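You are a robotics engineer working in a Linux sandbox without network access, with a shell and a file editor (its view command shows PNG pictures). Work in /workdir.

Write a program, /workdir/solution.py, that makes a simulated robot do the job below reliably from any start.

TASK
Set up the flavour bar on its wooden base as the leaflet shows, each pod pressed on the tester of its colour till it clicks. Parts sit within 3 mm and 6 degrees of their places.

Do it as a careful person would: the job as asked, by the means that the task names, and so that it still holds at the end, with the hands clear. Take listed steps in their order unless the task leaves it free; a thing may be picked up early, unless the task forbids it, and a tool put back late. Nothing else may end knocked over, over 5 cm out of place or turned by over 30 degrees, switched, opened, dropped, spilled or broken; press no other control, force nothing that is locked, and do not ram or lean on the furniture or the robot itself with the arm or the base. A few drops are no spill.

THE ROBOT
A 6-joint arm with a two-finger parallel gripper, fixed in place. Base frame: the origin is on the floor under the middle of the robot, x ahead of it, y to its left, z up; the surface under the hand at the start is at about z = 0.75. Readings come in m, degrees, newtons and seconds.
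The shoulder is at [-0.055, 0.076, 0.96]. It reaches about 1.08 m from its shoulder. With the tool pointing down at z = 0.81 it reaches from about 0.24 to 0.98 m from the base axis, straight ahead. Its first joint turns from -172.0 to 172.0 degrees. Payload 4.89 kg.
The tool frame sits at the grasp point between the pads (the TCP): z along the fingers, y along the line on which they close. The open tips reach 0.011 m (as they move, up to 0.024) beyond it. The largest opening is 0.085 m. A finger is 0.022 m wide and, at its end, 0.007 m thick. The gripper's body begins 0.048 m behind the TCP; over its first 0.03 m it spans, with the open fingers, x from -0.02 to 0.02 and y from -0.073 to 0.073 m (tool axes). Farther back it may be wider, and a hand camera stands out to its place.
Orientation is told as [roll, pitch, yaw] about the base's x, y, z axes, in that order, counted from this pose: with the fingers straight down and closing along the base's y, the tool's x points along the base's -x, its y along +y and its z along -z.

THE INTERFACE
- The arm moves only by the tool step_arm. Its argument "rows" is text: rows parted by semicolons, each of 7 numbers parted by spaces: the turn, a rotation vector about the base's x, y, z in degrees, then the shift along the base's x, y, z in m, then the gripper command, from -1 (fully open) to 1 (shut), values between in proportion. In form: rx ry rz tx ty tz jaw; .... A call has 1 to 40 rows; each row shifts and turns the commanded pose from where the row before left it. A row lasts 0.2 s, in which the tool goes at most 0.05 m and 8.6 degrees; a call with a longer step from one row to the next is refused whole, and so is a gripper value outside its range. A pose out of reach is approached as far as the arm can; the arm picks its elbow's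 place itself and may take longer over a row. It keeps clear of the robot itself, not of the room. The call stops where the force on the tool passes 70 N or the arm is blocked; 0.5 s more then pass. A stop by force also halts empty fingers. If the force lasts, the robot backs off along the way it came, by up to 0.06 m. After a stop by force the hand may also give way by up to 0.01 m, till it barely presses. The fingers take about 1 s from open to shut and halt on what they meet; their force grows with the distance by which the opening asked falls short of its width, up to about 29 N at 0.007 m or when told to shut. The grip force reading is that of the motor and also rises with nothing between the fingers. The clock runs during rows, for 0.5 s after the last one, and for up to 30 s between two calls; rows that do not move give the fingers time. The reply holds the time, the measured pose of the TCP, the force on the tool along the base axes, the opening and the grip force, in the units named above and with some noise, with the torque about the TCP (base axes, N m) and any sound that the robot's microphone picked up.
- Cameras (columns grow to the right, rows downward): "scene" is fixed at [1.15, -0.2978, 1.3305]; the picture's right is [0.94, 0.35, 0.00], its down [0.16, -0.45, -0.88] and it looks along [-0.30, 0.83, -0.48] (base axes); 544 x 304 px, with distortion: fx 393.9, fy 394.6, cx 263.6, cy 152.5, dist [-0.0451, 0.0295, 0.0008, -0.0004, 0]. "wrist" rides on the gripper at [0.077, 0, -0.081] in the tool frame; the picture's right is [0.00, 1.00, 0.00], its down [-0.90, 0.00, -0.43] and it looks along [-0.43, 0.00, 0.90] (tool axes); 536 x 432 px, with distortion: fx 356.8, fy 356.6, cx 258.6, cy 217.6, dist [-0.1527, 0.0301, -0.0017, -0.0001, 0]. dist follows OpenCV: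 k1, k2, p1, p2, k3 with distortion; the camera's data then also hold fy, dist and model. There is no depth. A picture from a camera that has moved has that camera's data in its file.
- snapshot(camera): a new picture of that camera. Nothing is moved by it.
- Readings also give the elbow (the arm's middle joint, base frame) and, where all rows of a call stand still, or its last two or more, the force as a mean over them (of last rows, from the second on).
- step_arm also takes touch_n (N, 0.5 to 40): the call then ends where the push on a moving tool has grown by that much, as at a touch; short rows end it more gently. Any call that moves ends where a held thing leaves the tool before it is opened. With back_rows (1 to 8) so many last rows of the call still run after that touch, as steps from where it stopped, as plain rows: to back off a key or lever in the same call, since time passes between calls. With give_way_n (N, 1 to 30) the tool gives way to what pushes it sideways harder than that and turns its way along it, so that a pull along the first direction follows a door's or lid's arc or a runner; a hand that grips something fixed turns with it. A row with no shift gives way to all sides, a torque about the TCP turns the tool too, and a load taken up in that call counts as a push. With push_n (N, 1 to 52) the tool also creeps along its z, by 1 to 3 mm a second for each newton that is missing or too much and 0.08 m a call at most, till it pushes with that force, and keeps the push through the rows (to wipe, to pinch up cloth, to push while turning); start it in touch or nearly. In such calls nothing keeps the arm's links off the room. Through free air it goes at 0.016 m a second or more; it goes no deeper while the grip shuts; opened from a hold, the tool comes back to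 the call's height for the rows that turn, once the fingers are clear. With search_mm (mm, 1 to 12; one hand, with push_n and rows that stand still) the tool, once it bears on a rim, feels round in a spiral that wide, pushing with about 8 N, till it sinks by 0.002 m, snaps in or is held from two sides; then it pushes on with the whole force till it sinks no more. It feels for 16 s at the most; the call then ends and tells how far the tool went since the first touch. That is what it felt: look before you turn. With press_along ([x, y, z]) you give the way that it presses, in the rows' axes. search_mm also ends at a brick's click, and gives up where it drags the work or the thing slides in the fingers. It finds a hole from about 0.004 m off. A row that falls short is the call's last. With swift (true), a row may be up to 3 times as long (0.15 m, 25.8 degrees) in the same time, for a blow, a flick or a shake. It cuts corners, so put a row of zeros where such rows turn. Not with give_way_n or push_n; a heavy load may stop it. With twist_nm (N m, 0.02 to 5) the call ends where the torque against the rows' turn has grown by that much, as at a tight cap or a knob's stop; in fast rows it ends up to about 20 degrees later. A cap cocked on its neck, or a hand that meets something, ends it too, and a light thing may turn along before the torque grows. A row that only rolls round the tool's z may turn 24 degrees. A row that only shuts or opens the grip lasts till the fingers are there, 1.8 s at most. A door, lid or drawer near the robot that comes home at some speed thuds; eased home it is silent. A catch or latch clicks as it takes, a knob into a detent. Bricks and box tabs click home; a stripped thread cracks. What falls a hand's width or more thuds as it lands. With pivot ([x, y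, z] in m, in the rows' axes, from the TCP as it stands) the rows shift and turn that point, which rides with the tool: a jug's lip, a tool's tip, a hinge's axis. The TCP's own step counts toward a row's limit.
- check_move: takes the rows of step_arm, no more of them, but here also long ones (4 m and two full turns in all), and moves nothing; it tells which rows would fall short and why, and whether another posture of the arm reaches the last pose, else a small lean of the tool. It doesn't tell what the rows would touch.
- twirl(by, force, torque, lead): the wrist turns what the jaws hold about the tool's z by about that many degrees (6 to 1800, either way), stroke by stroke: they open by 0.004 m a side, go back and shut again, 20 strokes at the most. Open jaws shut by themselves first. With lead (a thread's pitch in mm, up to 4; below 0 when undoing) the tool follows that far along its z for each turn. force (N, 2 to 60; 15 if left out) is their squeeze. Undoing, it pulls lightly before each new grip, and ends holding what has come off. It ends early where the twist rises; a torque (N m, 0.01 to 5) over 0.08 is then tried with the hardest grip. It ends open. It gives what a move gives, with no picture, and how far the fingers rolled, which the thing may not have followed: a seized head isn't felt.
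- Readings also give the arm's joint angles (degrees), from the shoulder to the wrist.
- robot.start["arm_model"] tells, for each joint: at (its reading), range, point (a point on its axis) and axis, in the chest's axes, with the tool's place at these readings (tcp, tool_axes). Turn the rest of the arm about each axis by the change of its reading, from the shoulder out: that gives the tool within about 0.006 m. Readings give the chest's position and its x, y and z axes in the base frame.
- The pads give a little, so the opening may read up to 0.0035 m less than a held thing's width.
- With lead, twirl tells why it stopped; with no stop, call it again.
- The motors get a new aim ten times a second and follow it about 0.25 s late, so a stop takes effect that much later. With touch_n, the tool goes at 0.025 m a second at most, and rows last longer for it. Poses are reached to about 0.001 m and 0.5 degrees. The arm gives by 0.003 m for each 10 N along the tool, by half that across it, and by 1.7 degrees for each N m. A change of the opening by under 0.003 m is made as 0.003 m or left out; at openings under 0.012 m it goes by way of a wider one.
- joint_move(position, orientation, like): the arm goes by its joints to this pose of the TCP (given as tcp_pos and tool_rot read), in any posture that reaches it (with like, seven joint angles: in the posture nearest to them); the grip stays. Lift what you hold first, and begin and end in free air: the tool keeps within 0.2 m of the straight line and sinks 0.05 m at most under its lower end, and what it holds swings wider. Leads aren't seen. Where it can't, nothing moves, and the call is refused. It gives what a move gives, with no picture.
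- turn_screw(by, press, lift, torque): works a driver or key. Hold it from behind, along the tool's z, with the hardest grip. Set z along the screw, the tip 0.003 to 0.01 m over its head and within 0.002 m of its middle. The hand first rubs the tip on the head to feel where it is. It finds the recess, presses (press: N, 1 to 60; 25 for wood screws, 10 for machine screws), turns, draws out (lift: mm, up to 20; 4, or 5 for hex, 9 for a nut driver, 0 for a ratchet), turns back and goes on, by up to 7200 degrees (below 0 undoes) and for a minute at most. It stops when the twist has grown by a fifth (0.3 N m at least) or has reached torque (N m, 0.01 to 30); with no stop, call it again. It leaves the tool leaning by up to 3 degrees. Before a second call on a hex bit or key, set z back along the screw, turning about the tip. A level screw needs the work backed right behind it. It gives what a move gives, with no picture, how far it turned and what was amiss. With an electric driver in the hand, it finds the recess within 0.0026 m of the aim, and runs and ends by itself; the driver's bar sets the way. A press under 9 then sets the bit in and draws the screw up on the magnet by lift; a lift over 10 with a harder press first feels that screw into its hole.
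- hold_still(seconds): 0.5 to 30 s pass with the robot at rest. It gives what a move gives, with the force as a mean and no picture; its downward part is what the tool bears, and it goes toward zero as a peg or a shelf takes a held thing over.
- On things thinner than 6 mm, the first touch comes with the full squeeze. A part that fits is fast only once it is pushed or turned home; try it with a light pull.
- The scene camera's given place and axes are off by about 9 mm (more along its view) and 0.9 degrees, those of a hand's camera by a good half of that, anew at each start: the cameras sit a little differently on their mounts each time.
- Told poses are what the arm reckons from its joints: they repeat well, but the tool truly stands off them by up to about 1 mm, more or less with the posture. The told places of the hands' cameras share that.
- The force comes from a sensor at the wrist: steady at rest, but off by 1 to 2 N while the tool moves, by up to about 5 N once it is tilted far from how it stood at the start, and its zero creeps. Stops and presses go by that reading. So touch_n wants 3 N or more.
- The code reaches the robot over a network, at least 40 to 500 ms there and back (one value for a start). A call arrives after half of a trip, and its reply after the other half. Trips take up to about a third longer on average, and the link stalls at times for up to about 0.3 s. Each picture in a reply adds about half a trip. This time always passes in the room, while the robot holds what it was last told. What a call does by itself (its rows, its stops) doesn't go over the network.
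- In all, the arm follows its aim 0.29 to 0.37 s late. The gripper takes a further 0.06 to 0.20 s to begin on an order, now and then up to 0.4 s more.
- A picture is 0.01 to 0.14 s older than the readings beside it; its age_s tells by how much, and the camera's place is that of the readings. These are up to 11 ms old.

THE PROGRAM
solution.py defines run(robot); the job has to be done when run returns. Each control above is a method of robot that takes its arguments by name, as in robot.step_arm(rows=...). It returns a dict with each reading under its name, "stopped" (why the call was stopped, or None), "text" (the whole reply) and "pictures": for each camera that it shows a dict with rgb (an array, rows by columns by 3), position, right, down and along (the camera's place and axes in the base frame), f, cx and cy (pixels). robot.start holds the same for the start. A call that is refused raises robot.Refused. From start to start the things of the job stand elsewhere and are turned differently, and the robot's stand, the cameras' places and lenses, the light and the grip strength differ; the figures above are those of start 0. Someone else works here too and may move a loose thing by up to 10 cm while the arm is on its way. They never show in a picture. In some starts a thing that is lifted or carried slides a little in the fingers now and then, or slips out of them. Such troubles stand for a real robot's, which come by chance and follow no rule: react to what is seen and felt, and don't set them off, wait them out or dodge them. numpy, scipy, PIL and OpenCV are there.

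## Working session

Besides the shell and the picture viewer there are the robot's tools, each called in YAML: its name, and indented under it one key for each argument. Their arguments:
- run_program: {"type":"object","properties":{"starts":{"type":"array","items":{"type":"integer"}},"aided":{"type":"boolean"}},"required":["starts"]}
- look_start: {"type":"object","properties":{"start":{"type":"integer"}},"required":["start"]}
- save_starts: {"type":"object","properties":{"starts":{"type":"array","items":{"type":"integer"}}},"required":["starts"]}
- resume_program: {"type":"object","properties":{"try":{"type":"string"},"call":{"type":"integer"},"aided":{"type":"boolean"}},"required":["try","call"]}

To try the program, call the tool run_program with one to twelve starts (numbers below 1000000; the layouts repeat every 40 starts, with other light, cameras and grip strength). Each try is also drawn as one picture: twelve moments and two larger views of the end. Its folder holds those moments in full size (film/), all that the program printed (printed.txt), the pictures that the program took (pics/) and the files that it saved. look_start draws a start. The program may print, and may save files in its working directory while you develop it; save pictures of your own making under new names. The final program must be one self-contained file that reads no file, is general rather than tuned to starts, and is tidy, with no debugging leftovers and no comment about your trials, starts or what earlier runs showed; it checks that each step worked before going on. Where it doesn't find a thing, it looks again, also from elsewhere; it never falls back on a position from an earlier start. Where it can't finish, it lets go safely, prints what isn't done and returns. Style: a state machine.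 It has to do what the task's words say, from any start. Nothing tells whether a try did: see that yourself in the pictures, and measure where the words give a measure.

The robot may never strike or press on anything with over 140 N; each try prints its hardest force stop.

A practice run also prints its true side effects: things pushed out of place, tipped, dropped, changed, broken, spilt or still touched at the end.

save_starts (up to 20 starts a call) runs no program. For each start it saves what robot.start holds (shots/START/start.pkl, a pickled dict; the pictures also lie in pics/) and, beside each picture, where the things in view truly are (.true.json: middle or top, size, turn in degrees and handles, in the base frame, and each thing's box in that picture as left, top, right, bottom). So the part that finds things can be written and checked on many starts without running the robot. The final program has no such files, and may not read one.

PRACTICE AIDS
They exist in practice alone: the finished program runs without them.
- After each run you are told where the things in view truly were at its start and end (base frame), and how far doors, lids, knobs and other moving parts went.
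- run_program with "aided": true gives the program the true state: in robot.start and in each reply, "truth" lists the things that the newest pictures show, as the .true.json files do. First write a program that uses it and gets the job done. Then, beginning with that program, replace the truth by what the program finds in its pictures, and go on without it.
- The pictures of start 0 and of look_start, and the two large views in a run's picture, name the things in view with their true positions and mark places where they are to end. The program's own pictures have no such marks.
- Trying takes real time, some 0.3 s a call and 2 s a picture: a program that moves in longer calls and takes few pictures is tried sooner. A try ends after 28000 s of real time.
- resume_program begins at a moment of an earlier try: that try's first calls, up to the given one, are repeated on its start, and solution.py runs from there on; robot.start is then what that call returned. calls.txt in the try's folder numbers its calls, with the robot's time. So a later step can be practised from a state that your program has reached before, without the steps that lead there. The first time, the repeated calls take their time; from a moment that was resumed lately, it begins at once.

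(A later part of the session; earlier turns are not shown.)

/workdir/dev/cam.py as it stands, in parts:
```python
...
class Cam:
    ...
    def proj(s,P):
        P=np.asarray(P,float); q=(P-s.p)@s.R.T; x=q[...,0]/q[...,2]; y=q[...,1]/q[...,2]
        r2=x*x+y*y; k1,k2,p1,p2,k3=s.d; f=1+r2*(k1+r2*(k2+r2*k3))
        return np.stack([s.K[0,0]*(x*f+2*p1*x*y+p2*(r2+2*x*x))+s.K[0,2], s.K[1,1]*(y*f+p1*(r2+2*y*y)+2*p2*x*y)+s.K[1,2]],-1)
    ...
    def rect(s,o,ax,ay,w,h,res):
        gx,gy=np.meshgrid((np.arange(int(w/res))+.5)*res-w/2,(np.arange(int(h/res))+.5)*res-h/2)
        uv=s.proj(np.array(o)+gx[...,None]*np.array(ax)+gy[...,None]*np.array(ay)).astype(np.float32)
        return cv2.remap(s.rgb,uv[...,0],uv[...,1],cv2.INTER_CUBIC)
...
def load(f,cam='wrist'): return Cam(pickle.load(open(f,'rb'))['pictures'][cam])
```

View /workdir/v/a.png

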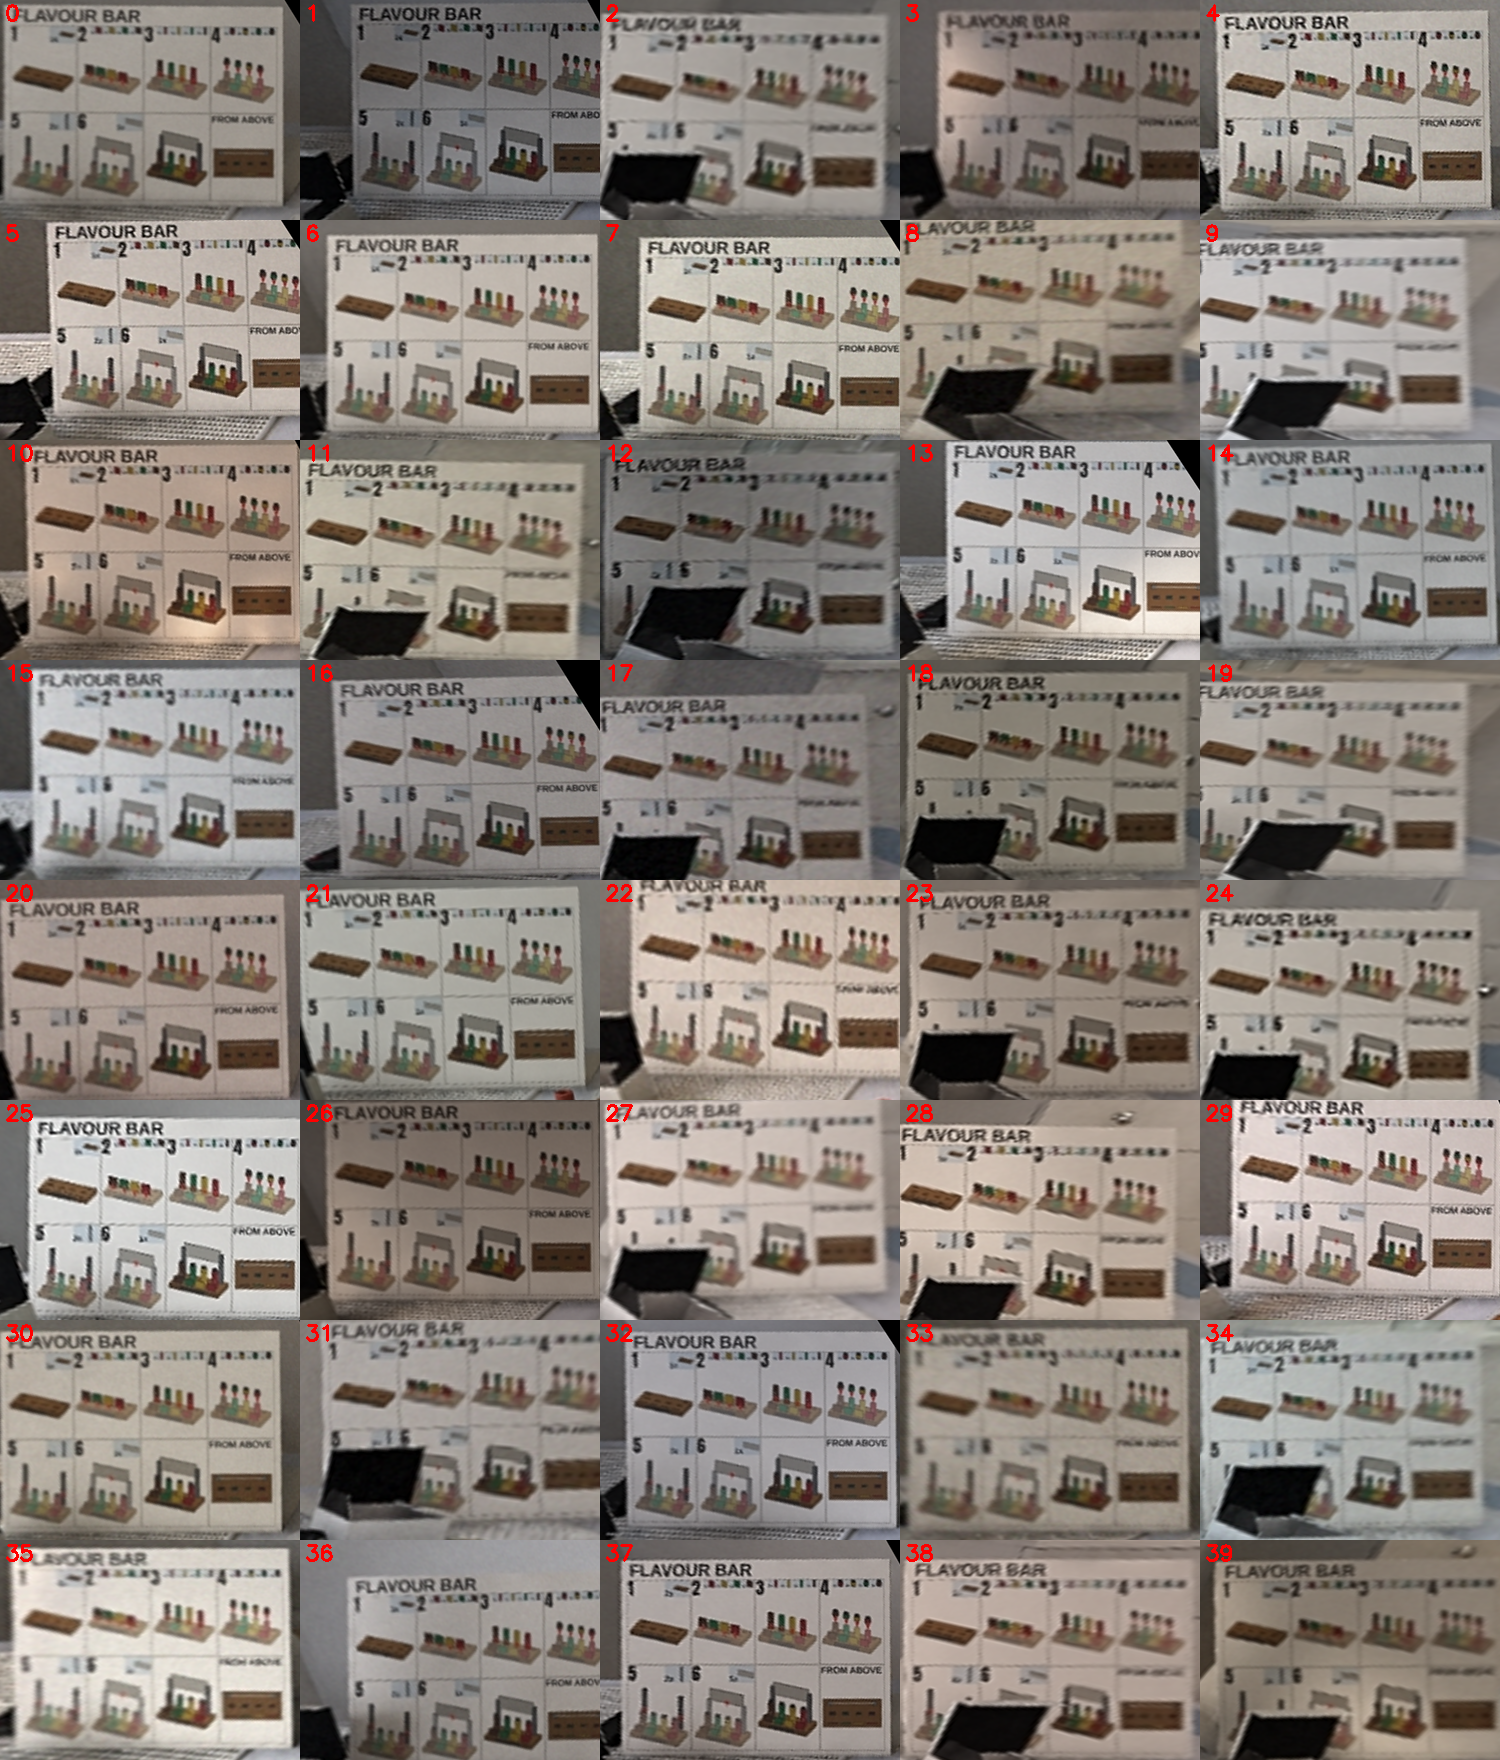

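```bash
cd /workdir
cat > dev/common.py <<'EOF'
import numpy as np, pickle
from scipy.spatial.transform import Rotation as Rot
R0=np.diag([-1.,1.,-1.])
def rz(d): return Rot.from_euler('z',d,degrees=True).as_matrix()
def ry(d): return Rot.from_euler('y',d,degrees=True).as_matrix()
def rx(d): return Rot.from_euler('x',d,degrees=True).as_matrix()
def toolR(rpy): return Rot.from_euler('xyz',rpy,degrees=True).as_matrix()@R0
class Arm:
    def __init__(s,robot):
        s.r=robot; s.last=robot.start; s.jaw=-1.; s.n=0
    @property
    def p(s): return np.array(s.last['tcp_pos'],float)
    @property
    def R(s): return toolR(s.last['tool_rot'])
    def go(s,p=None,R=None,step=0.045,turn=8.,jaw=None,rest=1,**kw):
        R=s.R if R is None else R; p=s.p if p is None else p
        if jaw is not None: s.jaw=jaw
        d=np.array(p)-s.p; rv=Rot.from_matrix(R@s.R.T).as_rotvec(degrees=True)
        n=int(max(1,np.ceil(np.linalg.norm(d)/step),np.ceil(np.linalg.norm(rv)/turn)))
        rows=[list(rv/n)+list(d/n)+[s.jaw]]*n+[[0]*6+[s.jaw]]*rest
        while rows:
            s.last=s.r.step_arm(rows=';'.join(' '.join('%.6f'%v for v in r) for r in rows[:40]),**kw); rows=rows[40:]
            if s.last['stopped']: break
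        if s.last['stopped']: print('STOP',s.last['stopped'])
        for k in s.last:
            if 'reach' in k: print(k,s.last[k])
        return s.last
    def grip(s,jaw):
        s.jaw=jaw; s.last=s.r.step_arm(rows='0 0 0 0 0 0 %f'%jaw); return s.last
    def snap(s,name,cam='wrist'):
        r=dict(s.r.snapshot(camera=cam)); r['arm']={k:v for k,v in s.last.items() if k not in('pictures',)}
        pickle.dump(r,open(name+'.pkl','wb'))
        return r
CAM_P=np.array([0.077,0,-0.081]); CAM_A=np.array([-0.43,0,0.903])
def view_pose(target,dist,yaw,pitch):
    """pitch: tool pitch; 25.5 makes the camera look straight down"""
    R=rz(yaw)@ry(pitch)@R0
    c=np.array(target)-R@CAM_A*dist
    return c-R@CAM_P,R
EOF
cat dev/common.py > solution.py; cat >> solution.py <<'EOF'
def run(robot):
    a=Arm(robot)
    T={t['name']:t for t in robot.start['truth']}
    c=lambda n:np.array(T[n]['centre'])
    def v(name,t,d,yaw,pitch):
        p,R=view_pose(t,d,yaw,pitch); r=a.go(p,R)
        if name: a.snap(name); print(name,np.round(p-a.p,4),np.round(Rot.from_matrix(R@a.R.T).as_rotvec(degrees=True),2))
    b=c('flavour bar base')+[0,0,0.012]
    v(None,b,0.35,45,0)
    for i,(d,yaw,pitch) in enumerate([(0.24,120,25.5),(0.24,120,-10),(0.26,30,25.5),(0.26,30,-10),(0.30,-60,10),(0.24,-60,25.5),(0.30,-120,10)]):
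        v('b%d'%i,b,d,yaw,pitch)
    v(None,b,0.30,0,0)
    ex=rz(30)[:,0]
    v('b7',b+0.06*ex,0.16,120,25.5); v('b8',b-0.06*ex,0.16,120,25.5)
    v(None,b,0.30,90,0)
    t=(c('cherry tester')+c('tobacco tester'))/2
    v(None,t,0.3,45,0)
    v('a0',t,0.20,45,25.5); v('a1',t+[-0.025,-0.025,-0.02],0.24,45,25.5); v('a2',t,0.20,45,-30); v(None,t,0.3,45,0); v('a3',t,0.22,135,0); v('a4',t,0.22,-45,0)
    v('a5',c('vanilla pod'),0.2,45,0);v('a5',c('vanilla pod'),0.17,45,-40);v('a6',c('vanilla pod'),0.17,45,15)
    v(None,t,0.3,45,0)
    v('p0',c('tobacco pod'),0.16,135,25.5);v('p1',c('tobacco pod'),0.16,135,0); v('p2',c('tobacco pod'),0.16,45,0)
    v(None,b,0.35,45,0)
    t=c('cherry plate')*.5+c('tobacco plate')*.5
    v('r0',t+[0.03,0.03,0],0.30,45,0); v('r1',t+[0.03,0.03,0.03],0.28,45,-30);v('r2',t+[0.03,0.03,0.03],0.30,-20,-20);v('r3',t+[0.03,0.03,0.03],0.30,90,-10)
    t=[0.89,0.366,0.912]
    v('r4',t,0.17,-45,0);v('r5',t,0.17,45,0);v('r6',t,0.17,0,-30)
    a.go([0.5,0.4,1.0],rz(45)@R0)
    for j in (-0.5,0,0.5,0.8,1):
        r=a.grip(j); print(j,r['gripper_width'],r['gripper_force'],r['clock']); a.snap('g%d'%int(j*10+10))
EOF
```

```text
(no output)
```

run_program:
  starts: [0]
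  aided: true

```text
start 0: the program ran to its end; ended at 97 s after 72 calls; force stops 0; side effects: none; picture: runs/005_start0/film.png
truly, at the start (base frame, m): flavour bar base middle [0.723, 0.481, 0.764], turned 30.0 degrees; tobacco plate middle [0.897, 0.281, 0.78], turned -48.0 degrees; tobacco tester middle [0.57, 0.706, 0.796], turned -45.0 degrees; menthol plate middle [0.836, 0.349, 0.78], turned -48.0 degrees; menthol tester middle [0.635, 0.641, 0.796], turned -45.0 degrees; vanilla plate middle [0.928, 0.247, 0.78], turned -48.0 degrees; vanilla tester middle [0.537, 0.738, 0.796], turned -45.0 degrees; cherry plate middle [0.866, 0.315, 0.78], turned -48.0 degrees; cherry tester middle [0.602, 0.673, 0.796], turned -45.0 degrees; grooved post middle [0.89, 0.366, 0.834], turned -48.0 degrees; grooved post middle [0.95, 0.299, 0.834], turned -48.0 degrees; header board middle [0.963, 0.372, 0.788], turned -48.0 degrees; tobacco pod middle [0.639, 0.577, 0.759], turned 42.0 degrees; menthol pod middle [0.587, 0.539, 0.758], turned -79.0 degrees; vanilla pod middle [0.523, 0.658, 0.781], turned -45.0 degrees; cherry pod middle [0.647, 0.703, 0.759], turned -39.0 degrees
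truly, at the end (base frame, m): flavour bar base middle [0.723, 0.481, 0.764], turned 30.0 degrees; tobacco plate middle [0.897, 0.281, 0.78], turned -48.0 degrees; tobacco tester middle [0.574, 0.729, 0.803], turned -54.0 degrees; menthol plate middle [0.836, 0.349, 0.78], turned -48.0 degrees; menthol tester middle [0.629, 0.647, 0.806], turned -53.0 degrees; vanilla plate middle [0.928, 0.247, 0.78], turned -48.0 degrees; vanilla tester middle [0.547, 0.766, 0.803], turned -54.0 degrees; cherry plate middle [0.866, 0.315, 0.78], turned -48.0 degrees; cherry tester middle [0.597, 0.691, 0.804], turned -55.0 degrees; grooved post middle [0.89, 0.366, 0.834], turned -48.0 degrees; grooved post middle [0.95, 0.299, 0.834], turned -48.0 degrees; header board middle [0.963, 0.372, 0.788], turned -48.0 degrees; tobacco pod middle [0.642, 0.574, 0.759], turned 42.0 degrees; menthol pod middle [0.587, 0.534, 0.757], turned -78.0 degrees; vanilla pod middle [0.5, 0.632, 0.762], turned -55.0 degrees; cherry pod middle [0.648, 0.71, 0.761], turned -40.0 degrees
b0 [ 0.0003  0.     -0.0001] [ 0.05 -0.08 -0.16]
b1 [-0.0005  0.0003  0.0006] [-0.15  0.26 -0.15]
out of reach, approached as far as the arm can row 8 (row 8: joint 3 at its end (1 is at the shoulder); short by 0.005 m and 4.0 degrees)
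b2 [0.0044 0.0242 0.0102] [-14.34   4.46 -32.24]
b3 [ 0.0004  0.0002 -0.0002] [-0.09 -0.05 -0.22]
b4 [-0.0007 -0.0008  0.0003] [-0.17 -0.1  -0.1 ]
b5 [-0.0003  0.0003 -0.0002] [0.13 0.18 0.14]
b6 [ 0.0004 -0.0008 -0.0008] [-0.18 -0.12 -0.13]
b7 [-0.0001 -0.0011  0.0001] [-0.17 -0.1   0.2 ]
b8 [ 0.0006 -0.0001 -0.    ] [-0.22 -0.02  0.26]
out of reach, approached as far as the arm can row 2 (row 2: joint 3 at its end (1 is at the shoulder); short by 0.015 m and 3.0 degrees)
a0 [ 0.0382  0.0384 -0.0587] [-11.3   11.32   0.1 ]
out of reach, approached as far as the arm can row 1 (row 1: joint 3 at its end (1 is at the shoulder); short by 0.014 m and 5.0 degrees)
a1 [ 0.0131  0.0135 -0.0382] [-11.23  11.25   0.1 ]
a2 [-0.0002  0.0006 -0.0001] [-0.06 -0.06  0.05]
a3 [ 0.0006  0.0002 -0.0003] [0.21 0.07 0.  ]
a4 [ 0.0012 -0.0004 -0.0002] [ 0.   -0.14 -0.2 ]
a5 [-0.0004  0.      0.0004] [-0.14 -0.   -0.  ]
a5 [-0.0001  0.0001 -0.0001] [ 0.14 -0.14  0.1 ]
a6 [-0.0002 -0.0003  0.0004] [-0.14  0.28  0.07]
p0 [-0.0026 -0.005  -0.0226] [-2.61  2.25 -0.23]
p1 [-0.004  -0.0017 -0.0052] [-0.71  0.41 -1.8 ]
p2 [0.0074 0.0058 0.027 ] [-2.63 -3.03  0.51]
r0 [0.0003 0.0002 0.0002] [ 0.14  0.28 -0.1 ]
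r1 [-0.0004  0.0001 -0.0003] [-0.06 -0.06  0.05]
r2 [0.0007 0.0001 0.0005] [ 0.   0.  -0.2]
r3 [-0.001   0.     -0.0007] [0.2  0.2  0.23]
out of reach, approached as far as the arm can row 13 (row 13: joint 3 at its end (1 is at the shoulder); short by 0.004 m and 4.0 degrees)
r4 [-0.0027  0.0327 -0.0012] [ -1.33   3.42 -35.64]
out of reach, approached as far as the arm can row 2 (row 2: joint 3 at its end (1 is at the shoulder); short by 0.006 m and 8.0 degrees)
r5 [-0.001   0.033   0.0002] [-3.22  1.71 46.73]
r6 [ 0.      0.     -0.0007] [0.  0.2 0. ]
-0.5 0.0644 0.1 91.1
0 0.0423 0.1 92.5
0.5 0.0213 0.0 93.9
0.8 0.0084 0.1 95.3
1 0.0 23.4 96.7
```

```bash
cd /workdir; cat > dev/sheet.py <<'EOF'
import sys,pickle,cv2,numpy as np
def sheet(ims,cols,out='v/a.png',scale=1.0):
    ims=[cv2.resize(i,None,fx=scale,fy=scale,interpolation=cv2.INTER_AREA if scale<1 else cv2.INTER_CUBIC) for i in ims]
    h=max(i.shape[0] for i in ims); w=max(i.shape[1] for i in ims)
    ims=[cv2.copyMakeBorder(i,0,h-i.shape[0],0,w-i.shape[1],0) for i in ims]
    ims+=[np.zeros_like(ims[0])]*(-len(ims)%cols)
    cv2.imwrite('/workdir/'+out,np.vstack([np.hstack(ims[i:i+cols]) for i in range(0,len(ims),cols)])[...,::-1])
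if __name__=='__main__':
    d=sys.argv[1]; cols=int(sys.argv[2]); ims=[]
    for n in sys.argv[3:]:
        im=list(pickle.load(open(f'{d}/{n}.pkl','rb'))['pictures'].values())[0]['rgb'].copy(); cv2.putText(im,n,(5,20),0,0.7,(255,255,0),2); ims.append(im)
    sheet(ims,cols)
EOF
python3 dev/sheet.py runs/005_start0 3 a5 a6 p0 p1 p2 r5 r6 r4 g15
```

```text
(no output)
```

View /workdir/v/a.png

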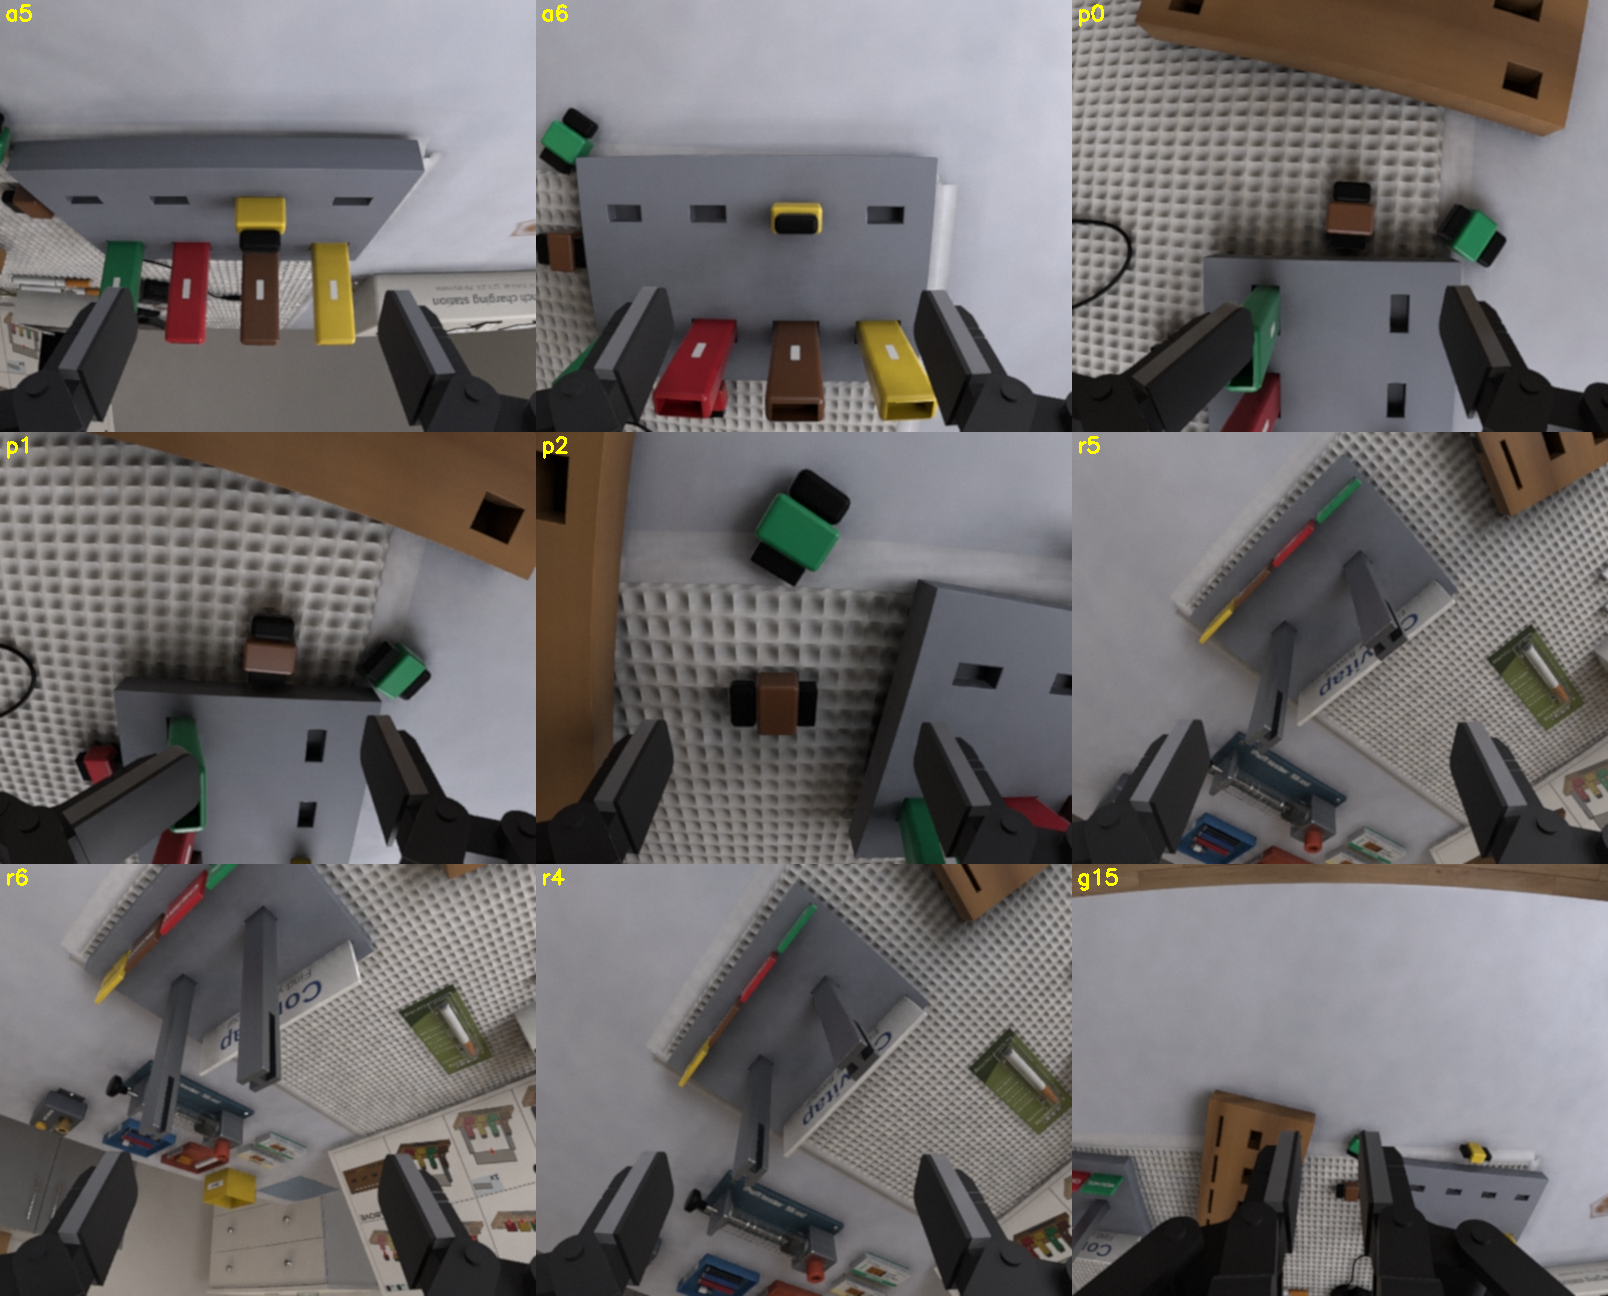

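```bash
cd /workdir; cat > dev/cal0.py <<'EOF'
import sys;sys.path.insert(0,'dev')
from cam import *; from common import *
from scipy.optimize import least_squares
from scipy.ndimage import map_coordinates
D='runs/005_start0/'
names=['b%d'%i for i in range(9)]
cams=[load(D+n+'.pkl') for n in names]
def corr(c,h):
    import copy; d=copy.copy(c); d.p=c.p+c.R.T@h[:3]; d.R=Rot.from_rotvec(h[3:6]).as_matrix().T@c.R
    if len(h)>6:
        d.K=c.K.copy(); d.K[0,0]*=1+h[6]; d.K[1,1]*=1+h[6]
    return d
# geometry: slot pitch,y,w,h ; socket pitch,y,w,h ; post x,y,w,h
g0=np.array([52,-41,41.5,5,52,-3,25,14,86,38,19,15])*1e-3
def holes(g):
    H=[((i-1.5)*g[0],g[1],g[2],g[3]) for i in range(4)]+[((i-1.5)*g[4],g[5],g[6],g[7]) for i in range(4)]+[(s*g[8],g[9],g[10],g[11]) for s in(-1,1)]
    return H
def samples(g,outline=True):
    P=[];N=[];K=[]
    for k,(x,y,w,h) in enumerate(holes(g)):
        for s in(-1,1):
            for t in np.linspace(-.35,.35,6): P.append([x+t*w,y+s*h/2,0]);N.append([0,s,0]);K.append(0)
            for t in np.linspace(-.25,.25,3 if k>3 else 1)*(k>3): P.append([x+s*w/2,y+t*h,0]);N.append([s,0,0]);K.append(0)
    return np.array(P),np.array(N,float),np.array(K)
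def pose(x): return Rot.from_rotvec(x[3:6]).as_matrix(),x[:3]
if __name__=='__main__':
    from sheet import sheet
    R=rz(30); ims=[cams[i].rect([0.723,0.481,0.776],R[:,0],-R[:,1],0.26,0.14,0.0004) for i in (0,5,1,4)]
    sheet(ims,2)
    for im in ims[:2]:
        g=cv2.GaussianBlur(im[...,0],(0,0),1); n,l,st,ce=cv2.connectedComponentsWithStats((g<45).astype(np.uint8))
        for s,c in zip(st[1:],ce[1:]):
            if 300<s[4]<4000: print(np.round([(c[0]+.5)*.4-130,70-(c[1]+.5)*.4,s[2]*.4,s[3]*.4],1))
EOF
python3 dev/cal0.py
```

```text
[-93.5  62.3  19.6  18.8]
[95.6 62.  21.6 20. ]
[121.1  66.4  12.8   8.4]
[-87.2  38.3  16.8  13.2]
[85.9 38.  17.2 13.6]
[-77.6  -1.   23.2  12.4]
[-26.3  -1.   24.   12.4]
[24.6 -1.2 23.6 12.8]
[76.3 -1.4 23.6 12.4]
[-78.5 -38.3  38.8   3.6]
[-27.2 -38.5  38.8   3.6]
[ 25.1 -38.7  39.2   3.6]
[ 75.6 -38.8  39.2   3.2]
[87.5 37.3 17.6 14. ]
[-85.8  37.   17.6  13.2]
[-76.1  -1.8  23.6  12.4]
[-25.3  -2.   24.   12.8]
[25.6 -2.4 24.  12.8]
[77.6 -2.6 24.  13.2]
[-76.6 -39.2  39.6   4. ]
[-26.  -39.5  39.2   4. ]
[ 25.9 -39.8  39.6   3.6]
[ 77.3 -40.2  39.6   3.6]
[-92.7 -62.2  19.6  20. ]
[ 93.  -63.   17.6  17.6]
```

View /workdir/v/a.png

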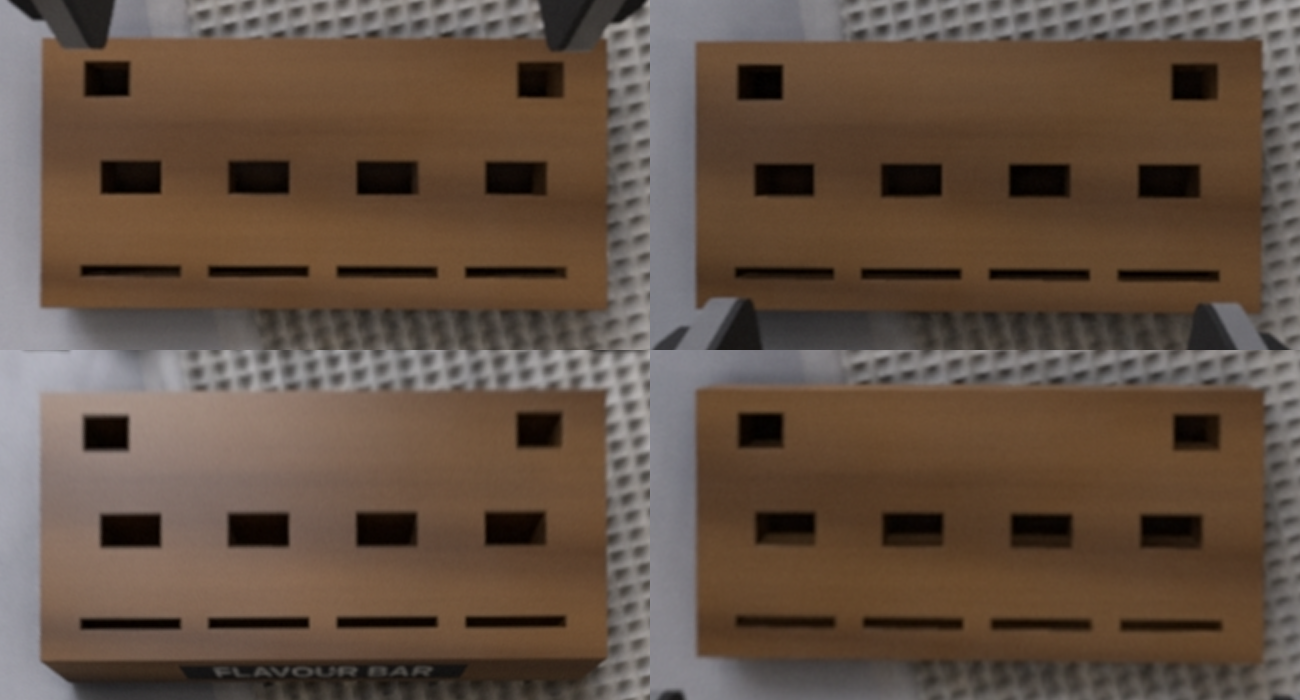

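```bash
cd /workdir; cat > dev/cal1.py <<'EOF'
import sys;sys.path.insert(0,'dev')
from cal0 import *
gam=float(sys.argv[1]); freef=int(sys.argv[2])
g0=np.array([52,-39,40.5,4.6,52,-2,24.6,13.6,88,38,18.6,14.6])*1e-3
L=[(c.rgb.astype(float)/255)[...,:2].mean(-1)**gam for c in cams]
def outl(W,H):
    P=[];N=[]
    for s in(-1,1):
        for t in np.linspace(-.45,.45,14): P.append([t*W,s*H/2,0]);N.append([0,s,0])
        for t in np.linspace(-.45,.45,8): P.append([s*W/2,t*H,0]);N.append([s,0,0])
    return np.array(P),np.array(N,float)
x=np.r_[0.723,0.481,0.776,0,0,np.radians(30),np.zeros(7),g0,0.23,0.11]
def model(x):
    P,N,K=samples(x[13:25]); P2,N2=outl(*x[25:27]); R,t=pose(x); return np.r_[P,P2]@R.T+t,np.r_[N,N2]@R.T,np.r_[K,np.ones(len(P2))]
for it,rng in enumerate([6,4,3,2,2,2]):
    P,N,K=model(x); obs=[]
    for c,im in zip(cams,L):
        c=corr(c,x[6:13]); uv=c.proj(P); T=np.cross(N,pose(x)[0][:,2]); t=c.proj(P+T*1e-3)-uv; t/=np.linalg.norm(t,axis=1)[:,None]
        n=np.c_[-t[:,1],t[:,0]]; n*=np.sign(((c.proj(P+N*1e-3)-uv)*n).sum(1))[:,None]
        s=np.arange(-rng-1,rng+1.01,.25); q=uv[:,None]+n[:,None]*s[None,:,None]
        pr=sum(map_coordinates(im,[q[...,1]+k*t[:,1:],q[...,0]+k*t[:,:1]],order=3) for k in(-1,0,1))/3
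        g=pr[:,4:]-pr[:,:-4]; ss=s[2:-2]; j=np.clip(g.argmax(1),1,g.shape[1]-2); a,b,cc=[g[np.arange(len(g)),j+k] for k in(-1,0,1)]
        off=ss[j]+.25*np.clip((a-cc)/(2*(a-2*b+cc)-1e-12),-1,1)
        ok=(uv[:,0]>8)&(uv[:,0]<528)&(uv[:,1]>8)&(uv[:,1]<424)&(b>0.08*pr.max(1))&(abs(off)<rng)&~((uv[:,1]>280)&((uv[:,0]<145)|(uv[:,0]>370)))
        ok&=(K==0)|(((c.p-P)*N).sum(1)<0)
        obs.append((uv+n*off[:,None],n,ok))
    def res(y,sep=False):
        P,N,K=model(y); r=[((corr(c,y[6:13]).proj(P)-o[0])*o[1]).sum(1)[o[2]] for c,o in zip(cams,obs)]
        if sep: return r
        return np.concatenate(r+[(y[13:]-x[13:])*(3e4 if it<2 else 1),y[12:13]*(1 if freef else 1e5)])
    x=least_squares(res,x,loss='soft_l1',f_scale=.3,x_scale=1e-3).x
np.set_printoptions(suppress=True,precision=2,linewidth=150)
print('pos',x[:3]*1e3,'rot',np.degrees(x[3:6])); print('he',x[6:9]*1e3,np.degrees(x[9:12]),'f%',x[12]*100); print('geo',x[13:]*1e3)
print([ (len(r),round(float(np.median(abs(r))),2)) for r in res(x,True)])
np.save('dev/he0.npy',x[6:13])
EOF
python3 dev/cal1.py 2.2 1;python3 dev/cal1.py 1 1; python3 dev/cal1.py 2.2 0; python3 dev/cal1.py 1 0
```

```text
pos [722.95 480.49 775.01] rot [ 0.31 -0.82 30.12]
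he [ 1.24 -2.7  -3.11] [-0.48 -0.44 -0.29] f% 0.4428767563917656
geo [ 51.92 -39.35  41.21   4.99  51.9   -1.33  25.19  14.    87.84  38.52  19.07  14.93 229.39 110.46]
[(175, 0.15), (185, 0.16), (185, 0.12), (187, 0.17), (179, 0.35), (187, 0.18), (186, 0.13), (140, 0.09), (134, 0.09)]
pos [722.82 480.79 775.03] rot [ 0.22 -0.83 30.12]
he [ 1.2  -2.86 -2.56] [-0.51 -0.43 -0.28] f% 0.19690302944366692
geo [ 51.9  -39.76  40.45   4.2   51.93  -1.67  24.43  13.15  87.91  38.2   18.2   14.12 229.17 109.83]
[(167, 0.18), (181, 0.15), (183, 0.17), (183, 0.17), (176, 0.39), (180, 0.18), (182, 0.17), (130, 0.24), (129, 0.25)]
pos [722.93 480.51 775.03] rot [ 0.36 -0.82 30.12]
he [ 1.28 -2.68 -2.33] [-0.47 -0.44 -0.29] f% 6.4046193653053e-06
geo [ 51.97 -39.41  41.25   4.99  51.95  -1.36  25.22  14.01  87.91  38.52  19.08  14.94 229.69 110.49]
[(175, 0.15), (185, 0.17), (185, 0.13), (187, 0.17), (178, 0.36), (187, 0.19), (185, 0.12), (141, 0.12), (134, 0.14)]
pos [722.82 480.79 775.04] rot [ 0.23 -0.83 30.12]
he [ 1.22 -2.85 -2.22] [-0.51 -0.44 -0.28] f% 2.474624147602702e-06
geo [ 51.93 -39.78  40.47   4.21  51.95  -1.68  24.44  13.15  87.95  38.21  18.21  14.12 229.28 109.87]
[(167, 0.19), (180, 0.16), (183, 0.17), (183, 0.17), (176, 0.4), (180, 0.18), (182, 0.17), (130, 0.24), (129, 0.24)]
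```

```bash
cd /workdir; cat > dev/m1.py <<'EOF'
import sys;sys.path.insert(0,'dev')
from cal0 import *
from sheet import sheet
he=np.load('dev/he0.npy')
C=lambda n,D=D:corr(load(D+n+'.pkl'),he)
def grid(im,w,h,res,step=0.01):
    im=(255*(im/255.)**0.7).astype(np.uint8)
    for k in range(-30,31):
        x=int(round((k*step+w/2)/res-.5)); y=int(round((h/2-k*step)/res-.5))
        if 0<=x<im.shape[1]: im[::4,x]=(0,255,255); cv2.putText(im,str(int(round(k*step*1000))),(x-10,10),0,.35,(255,0,0))
        if 0<=y<im.shape[0]: im[y,::4]=(0,255,255); cv2.putText(im,str(int(round(k*step*1000))),(0,y+3),0,.35,(255,0,0))
    return im
def V(c,o,ax,up,w,h,res,step=0.01): return grid(c.rect(o,ax,-np.array(up),w,h,res),w,h,res,step)
if __name__=='__main__':
    R=rz(-45); o=np.array([0.586,0.6895,0.0])
    a2,a6,a3,a4=C('a2'),C('a6'),C('a3'),C('a4')
    print('rack hole', tri([C('a5'),a6],[(352,201),(885.5-536,215)]))
    print('rack corner', tri([C('a5'),a6],[(422,170),(937-536,157)]))
    z=0.773
    ims=[V(c,o-0.03*R[:,1]+[0,0,z],R[:,0],R[:,1],0.22,0.15,0.0003) for c in (a6,a3)]
    ims+=[V(C('a5'),np.array([0.523,0.658,0.781])-0.0065*R[:,1],R[:,0],[0,0,1],0.055,0.0375*1.2,0.00009,0.005)]
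    r=rz(42); ims+=[V(C('p0'),np.array([0.639,0.577,0.762]),r[:,0],r[:,1],0.055,0.045,0.00009,0.005)]
    sheet(ims,2)
EOF
python3 dev/m1.py
```

```text
rack hole [0.49012862 0.69110167 0.77060127]
rack corner [0.45138449 0.68744861 0.77051158]
```

View /workdir/v/a.png

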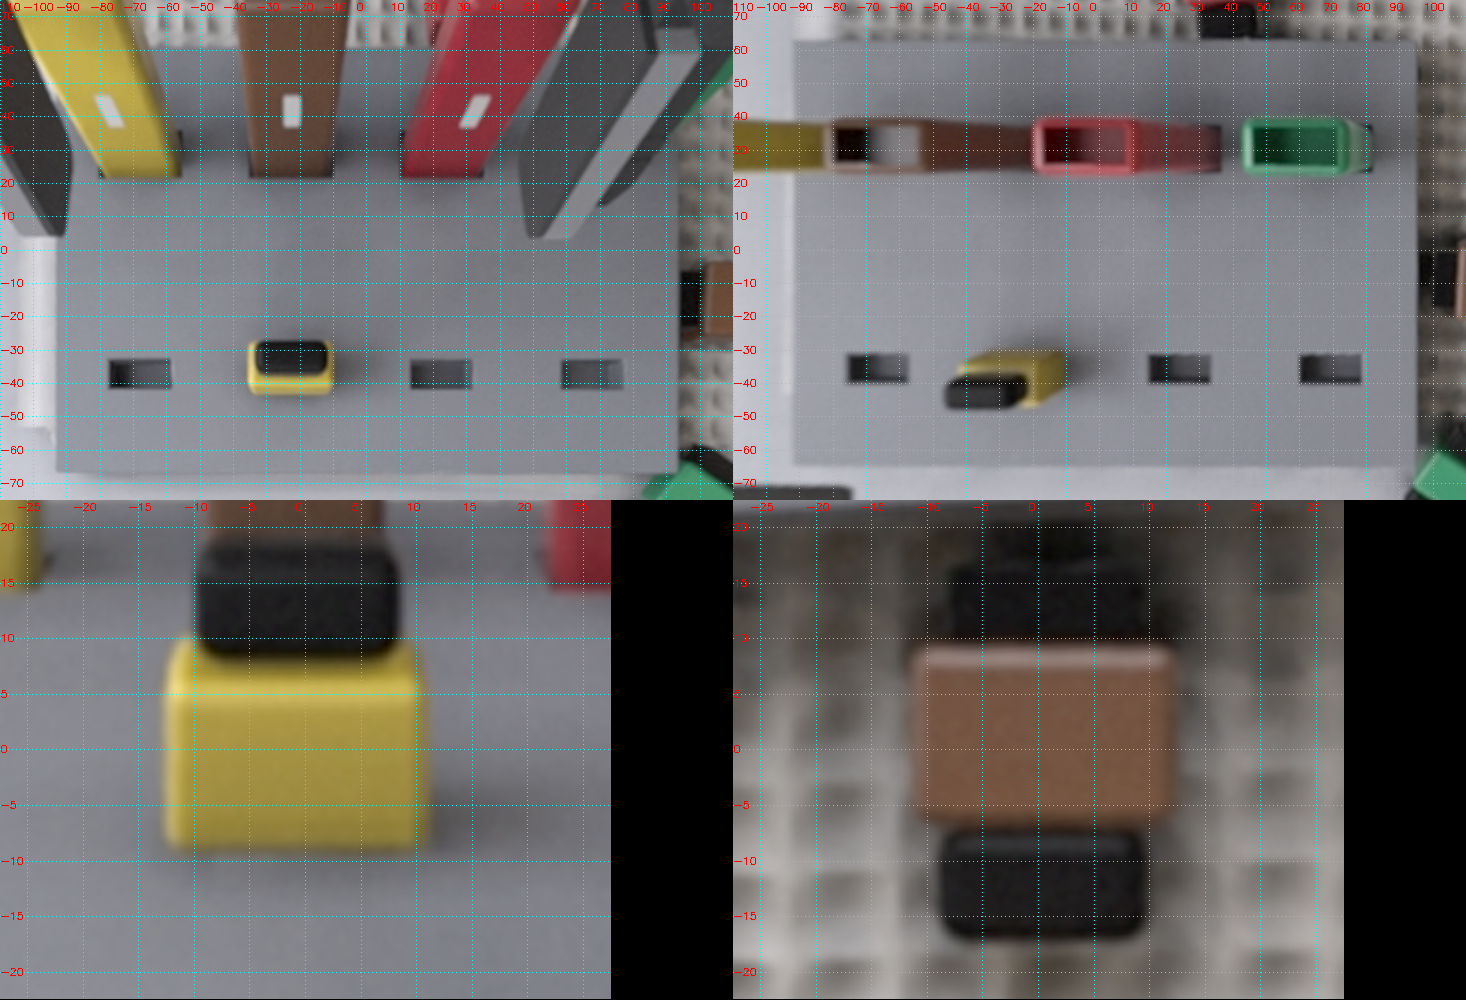

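```bash
cd /workdir; cat > dev/m2.py <<'EOF'
import sys;sys.path.insert(0,'dev')
from m1 import *
R=rz(-45); r=rz(-48)
ims=[V(C('a6'),[0.57,0.706,0.835],R[:,0],R[:,1],0.05,0.03,0.0001,0.005), V(C('a3'),[0.635,0.641,0.835],R[:,0],R[:,1],0.05,0.03,0.0001,0.005),V(C('a4'),[0.57,0.706,0.835],R[:,0],R[:,1],0.05,0.03,0.0001,0.005)]
ims+=[V(C(n),[0.89,0.366,0.912],r[:,0],r[:,1],0.05,0.03,0.0001,0.005) for n in('r4','r5','r0')]
sheet(ims,3)
o=np.array([0.92,0.3325,0.771])
ims=[V(C(n),o,r[:,0],r[:,1],0.24,0.18,0.0004) for n in('r0','r5')]
ims+=[V(C('r6'),np.array([0.89,0.366,0.88])-0.009*r[:,0],r[:,1],[0,0,1],0.05,0.09,0.0002,0.01)]
sheet(ims,3,'v/b.png')
a=cv2.imread('v/a.png');b=cv2.imread('v/b.png')[:,:1500];cv2.imwrite('v/a.png',np.vstack([a,b]))
EOF
python3 dev/m2.py
```

```text
(no output)
```

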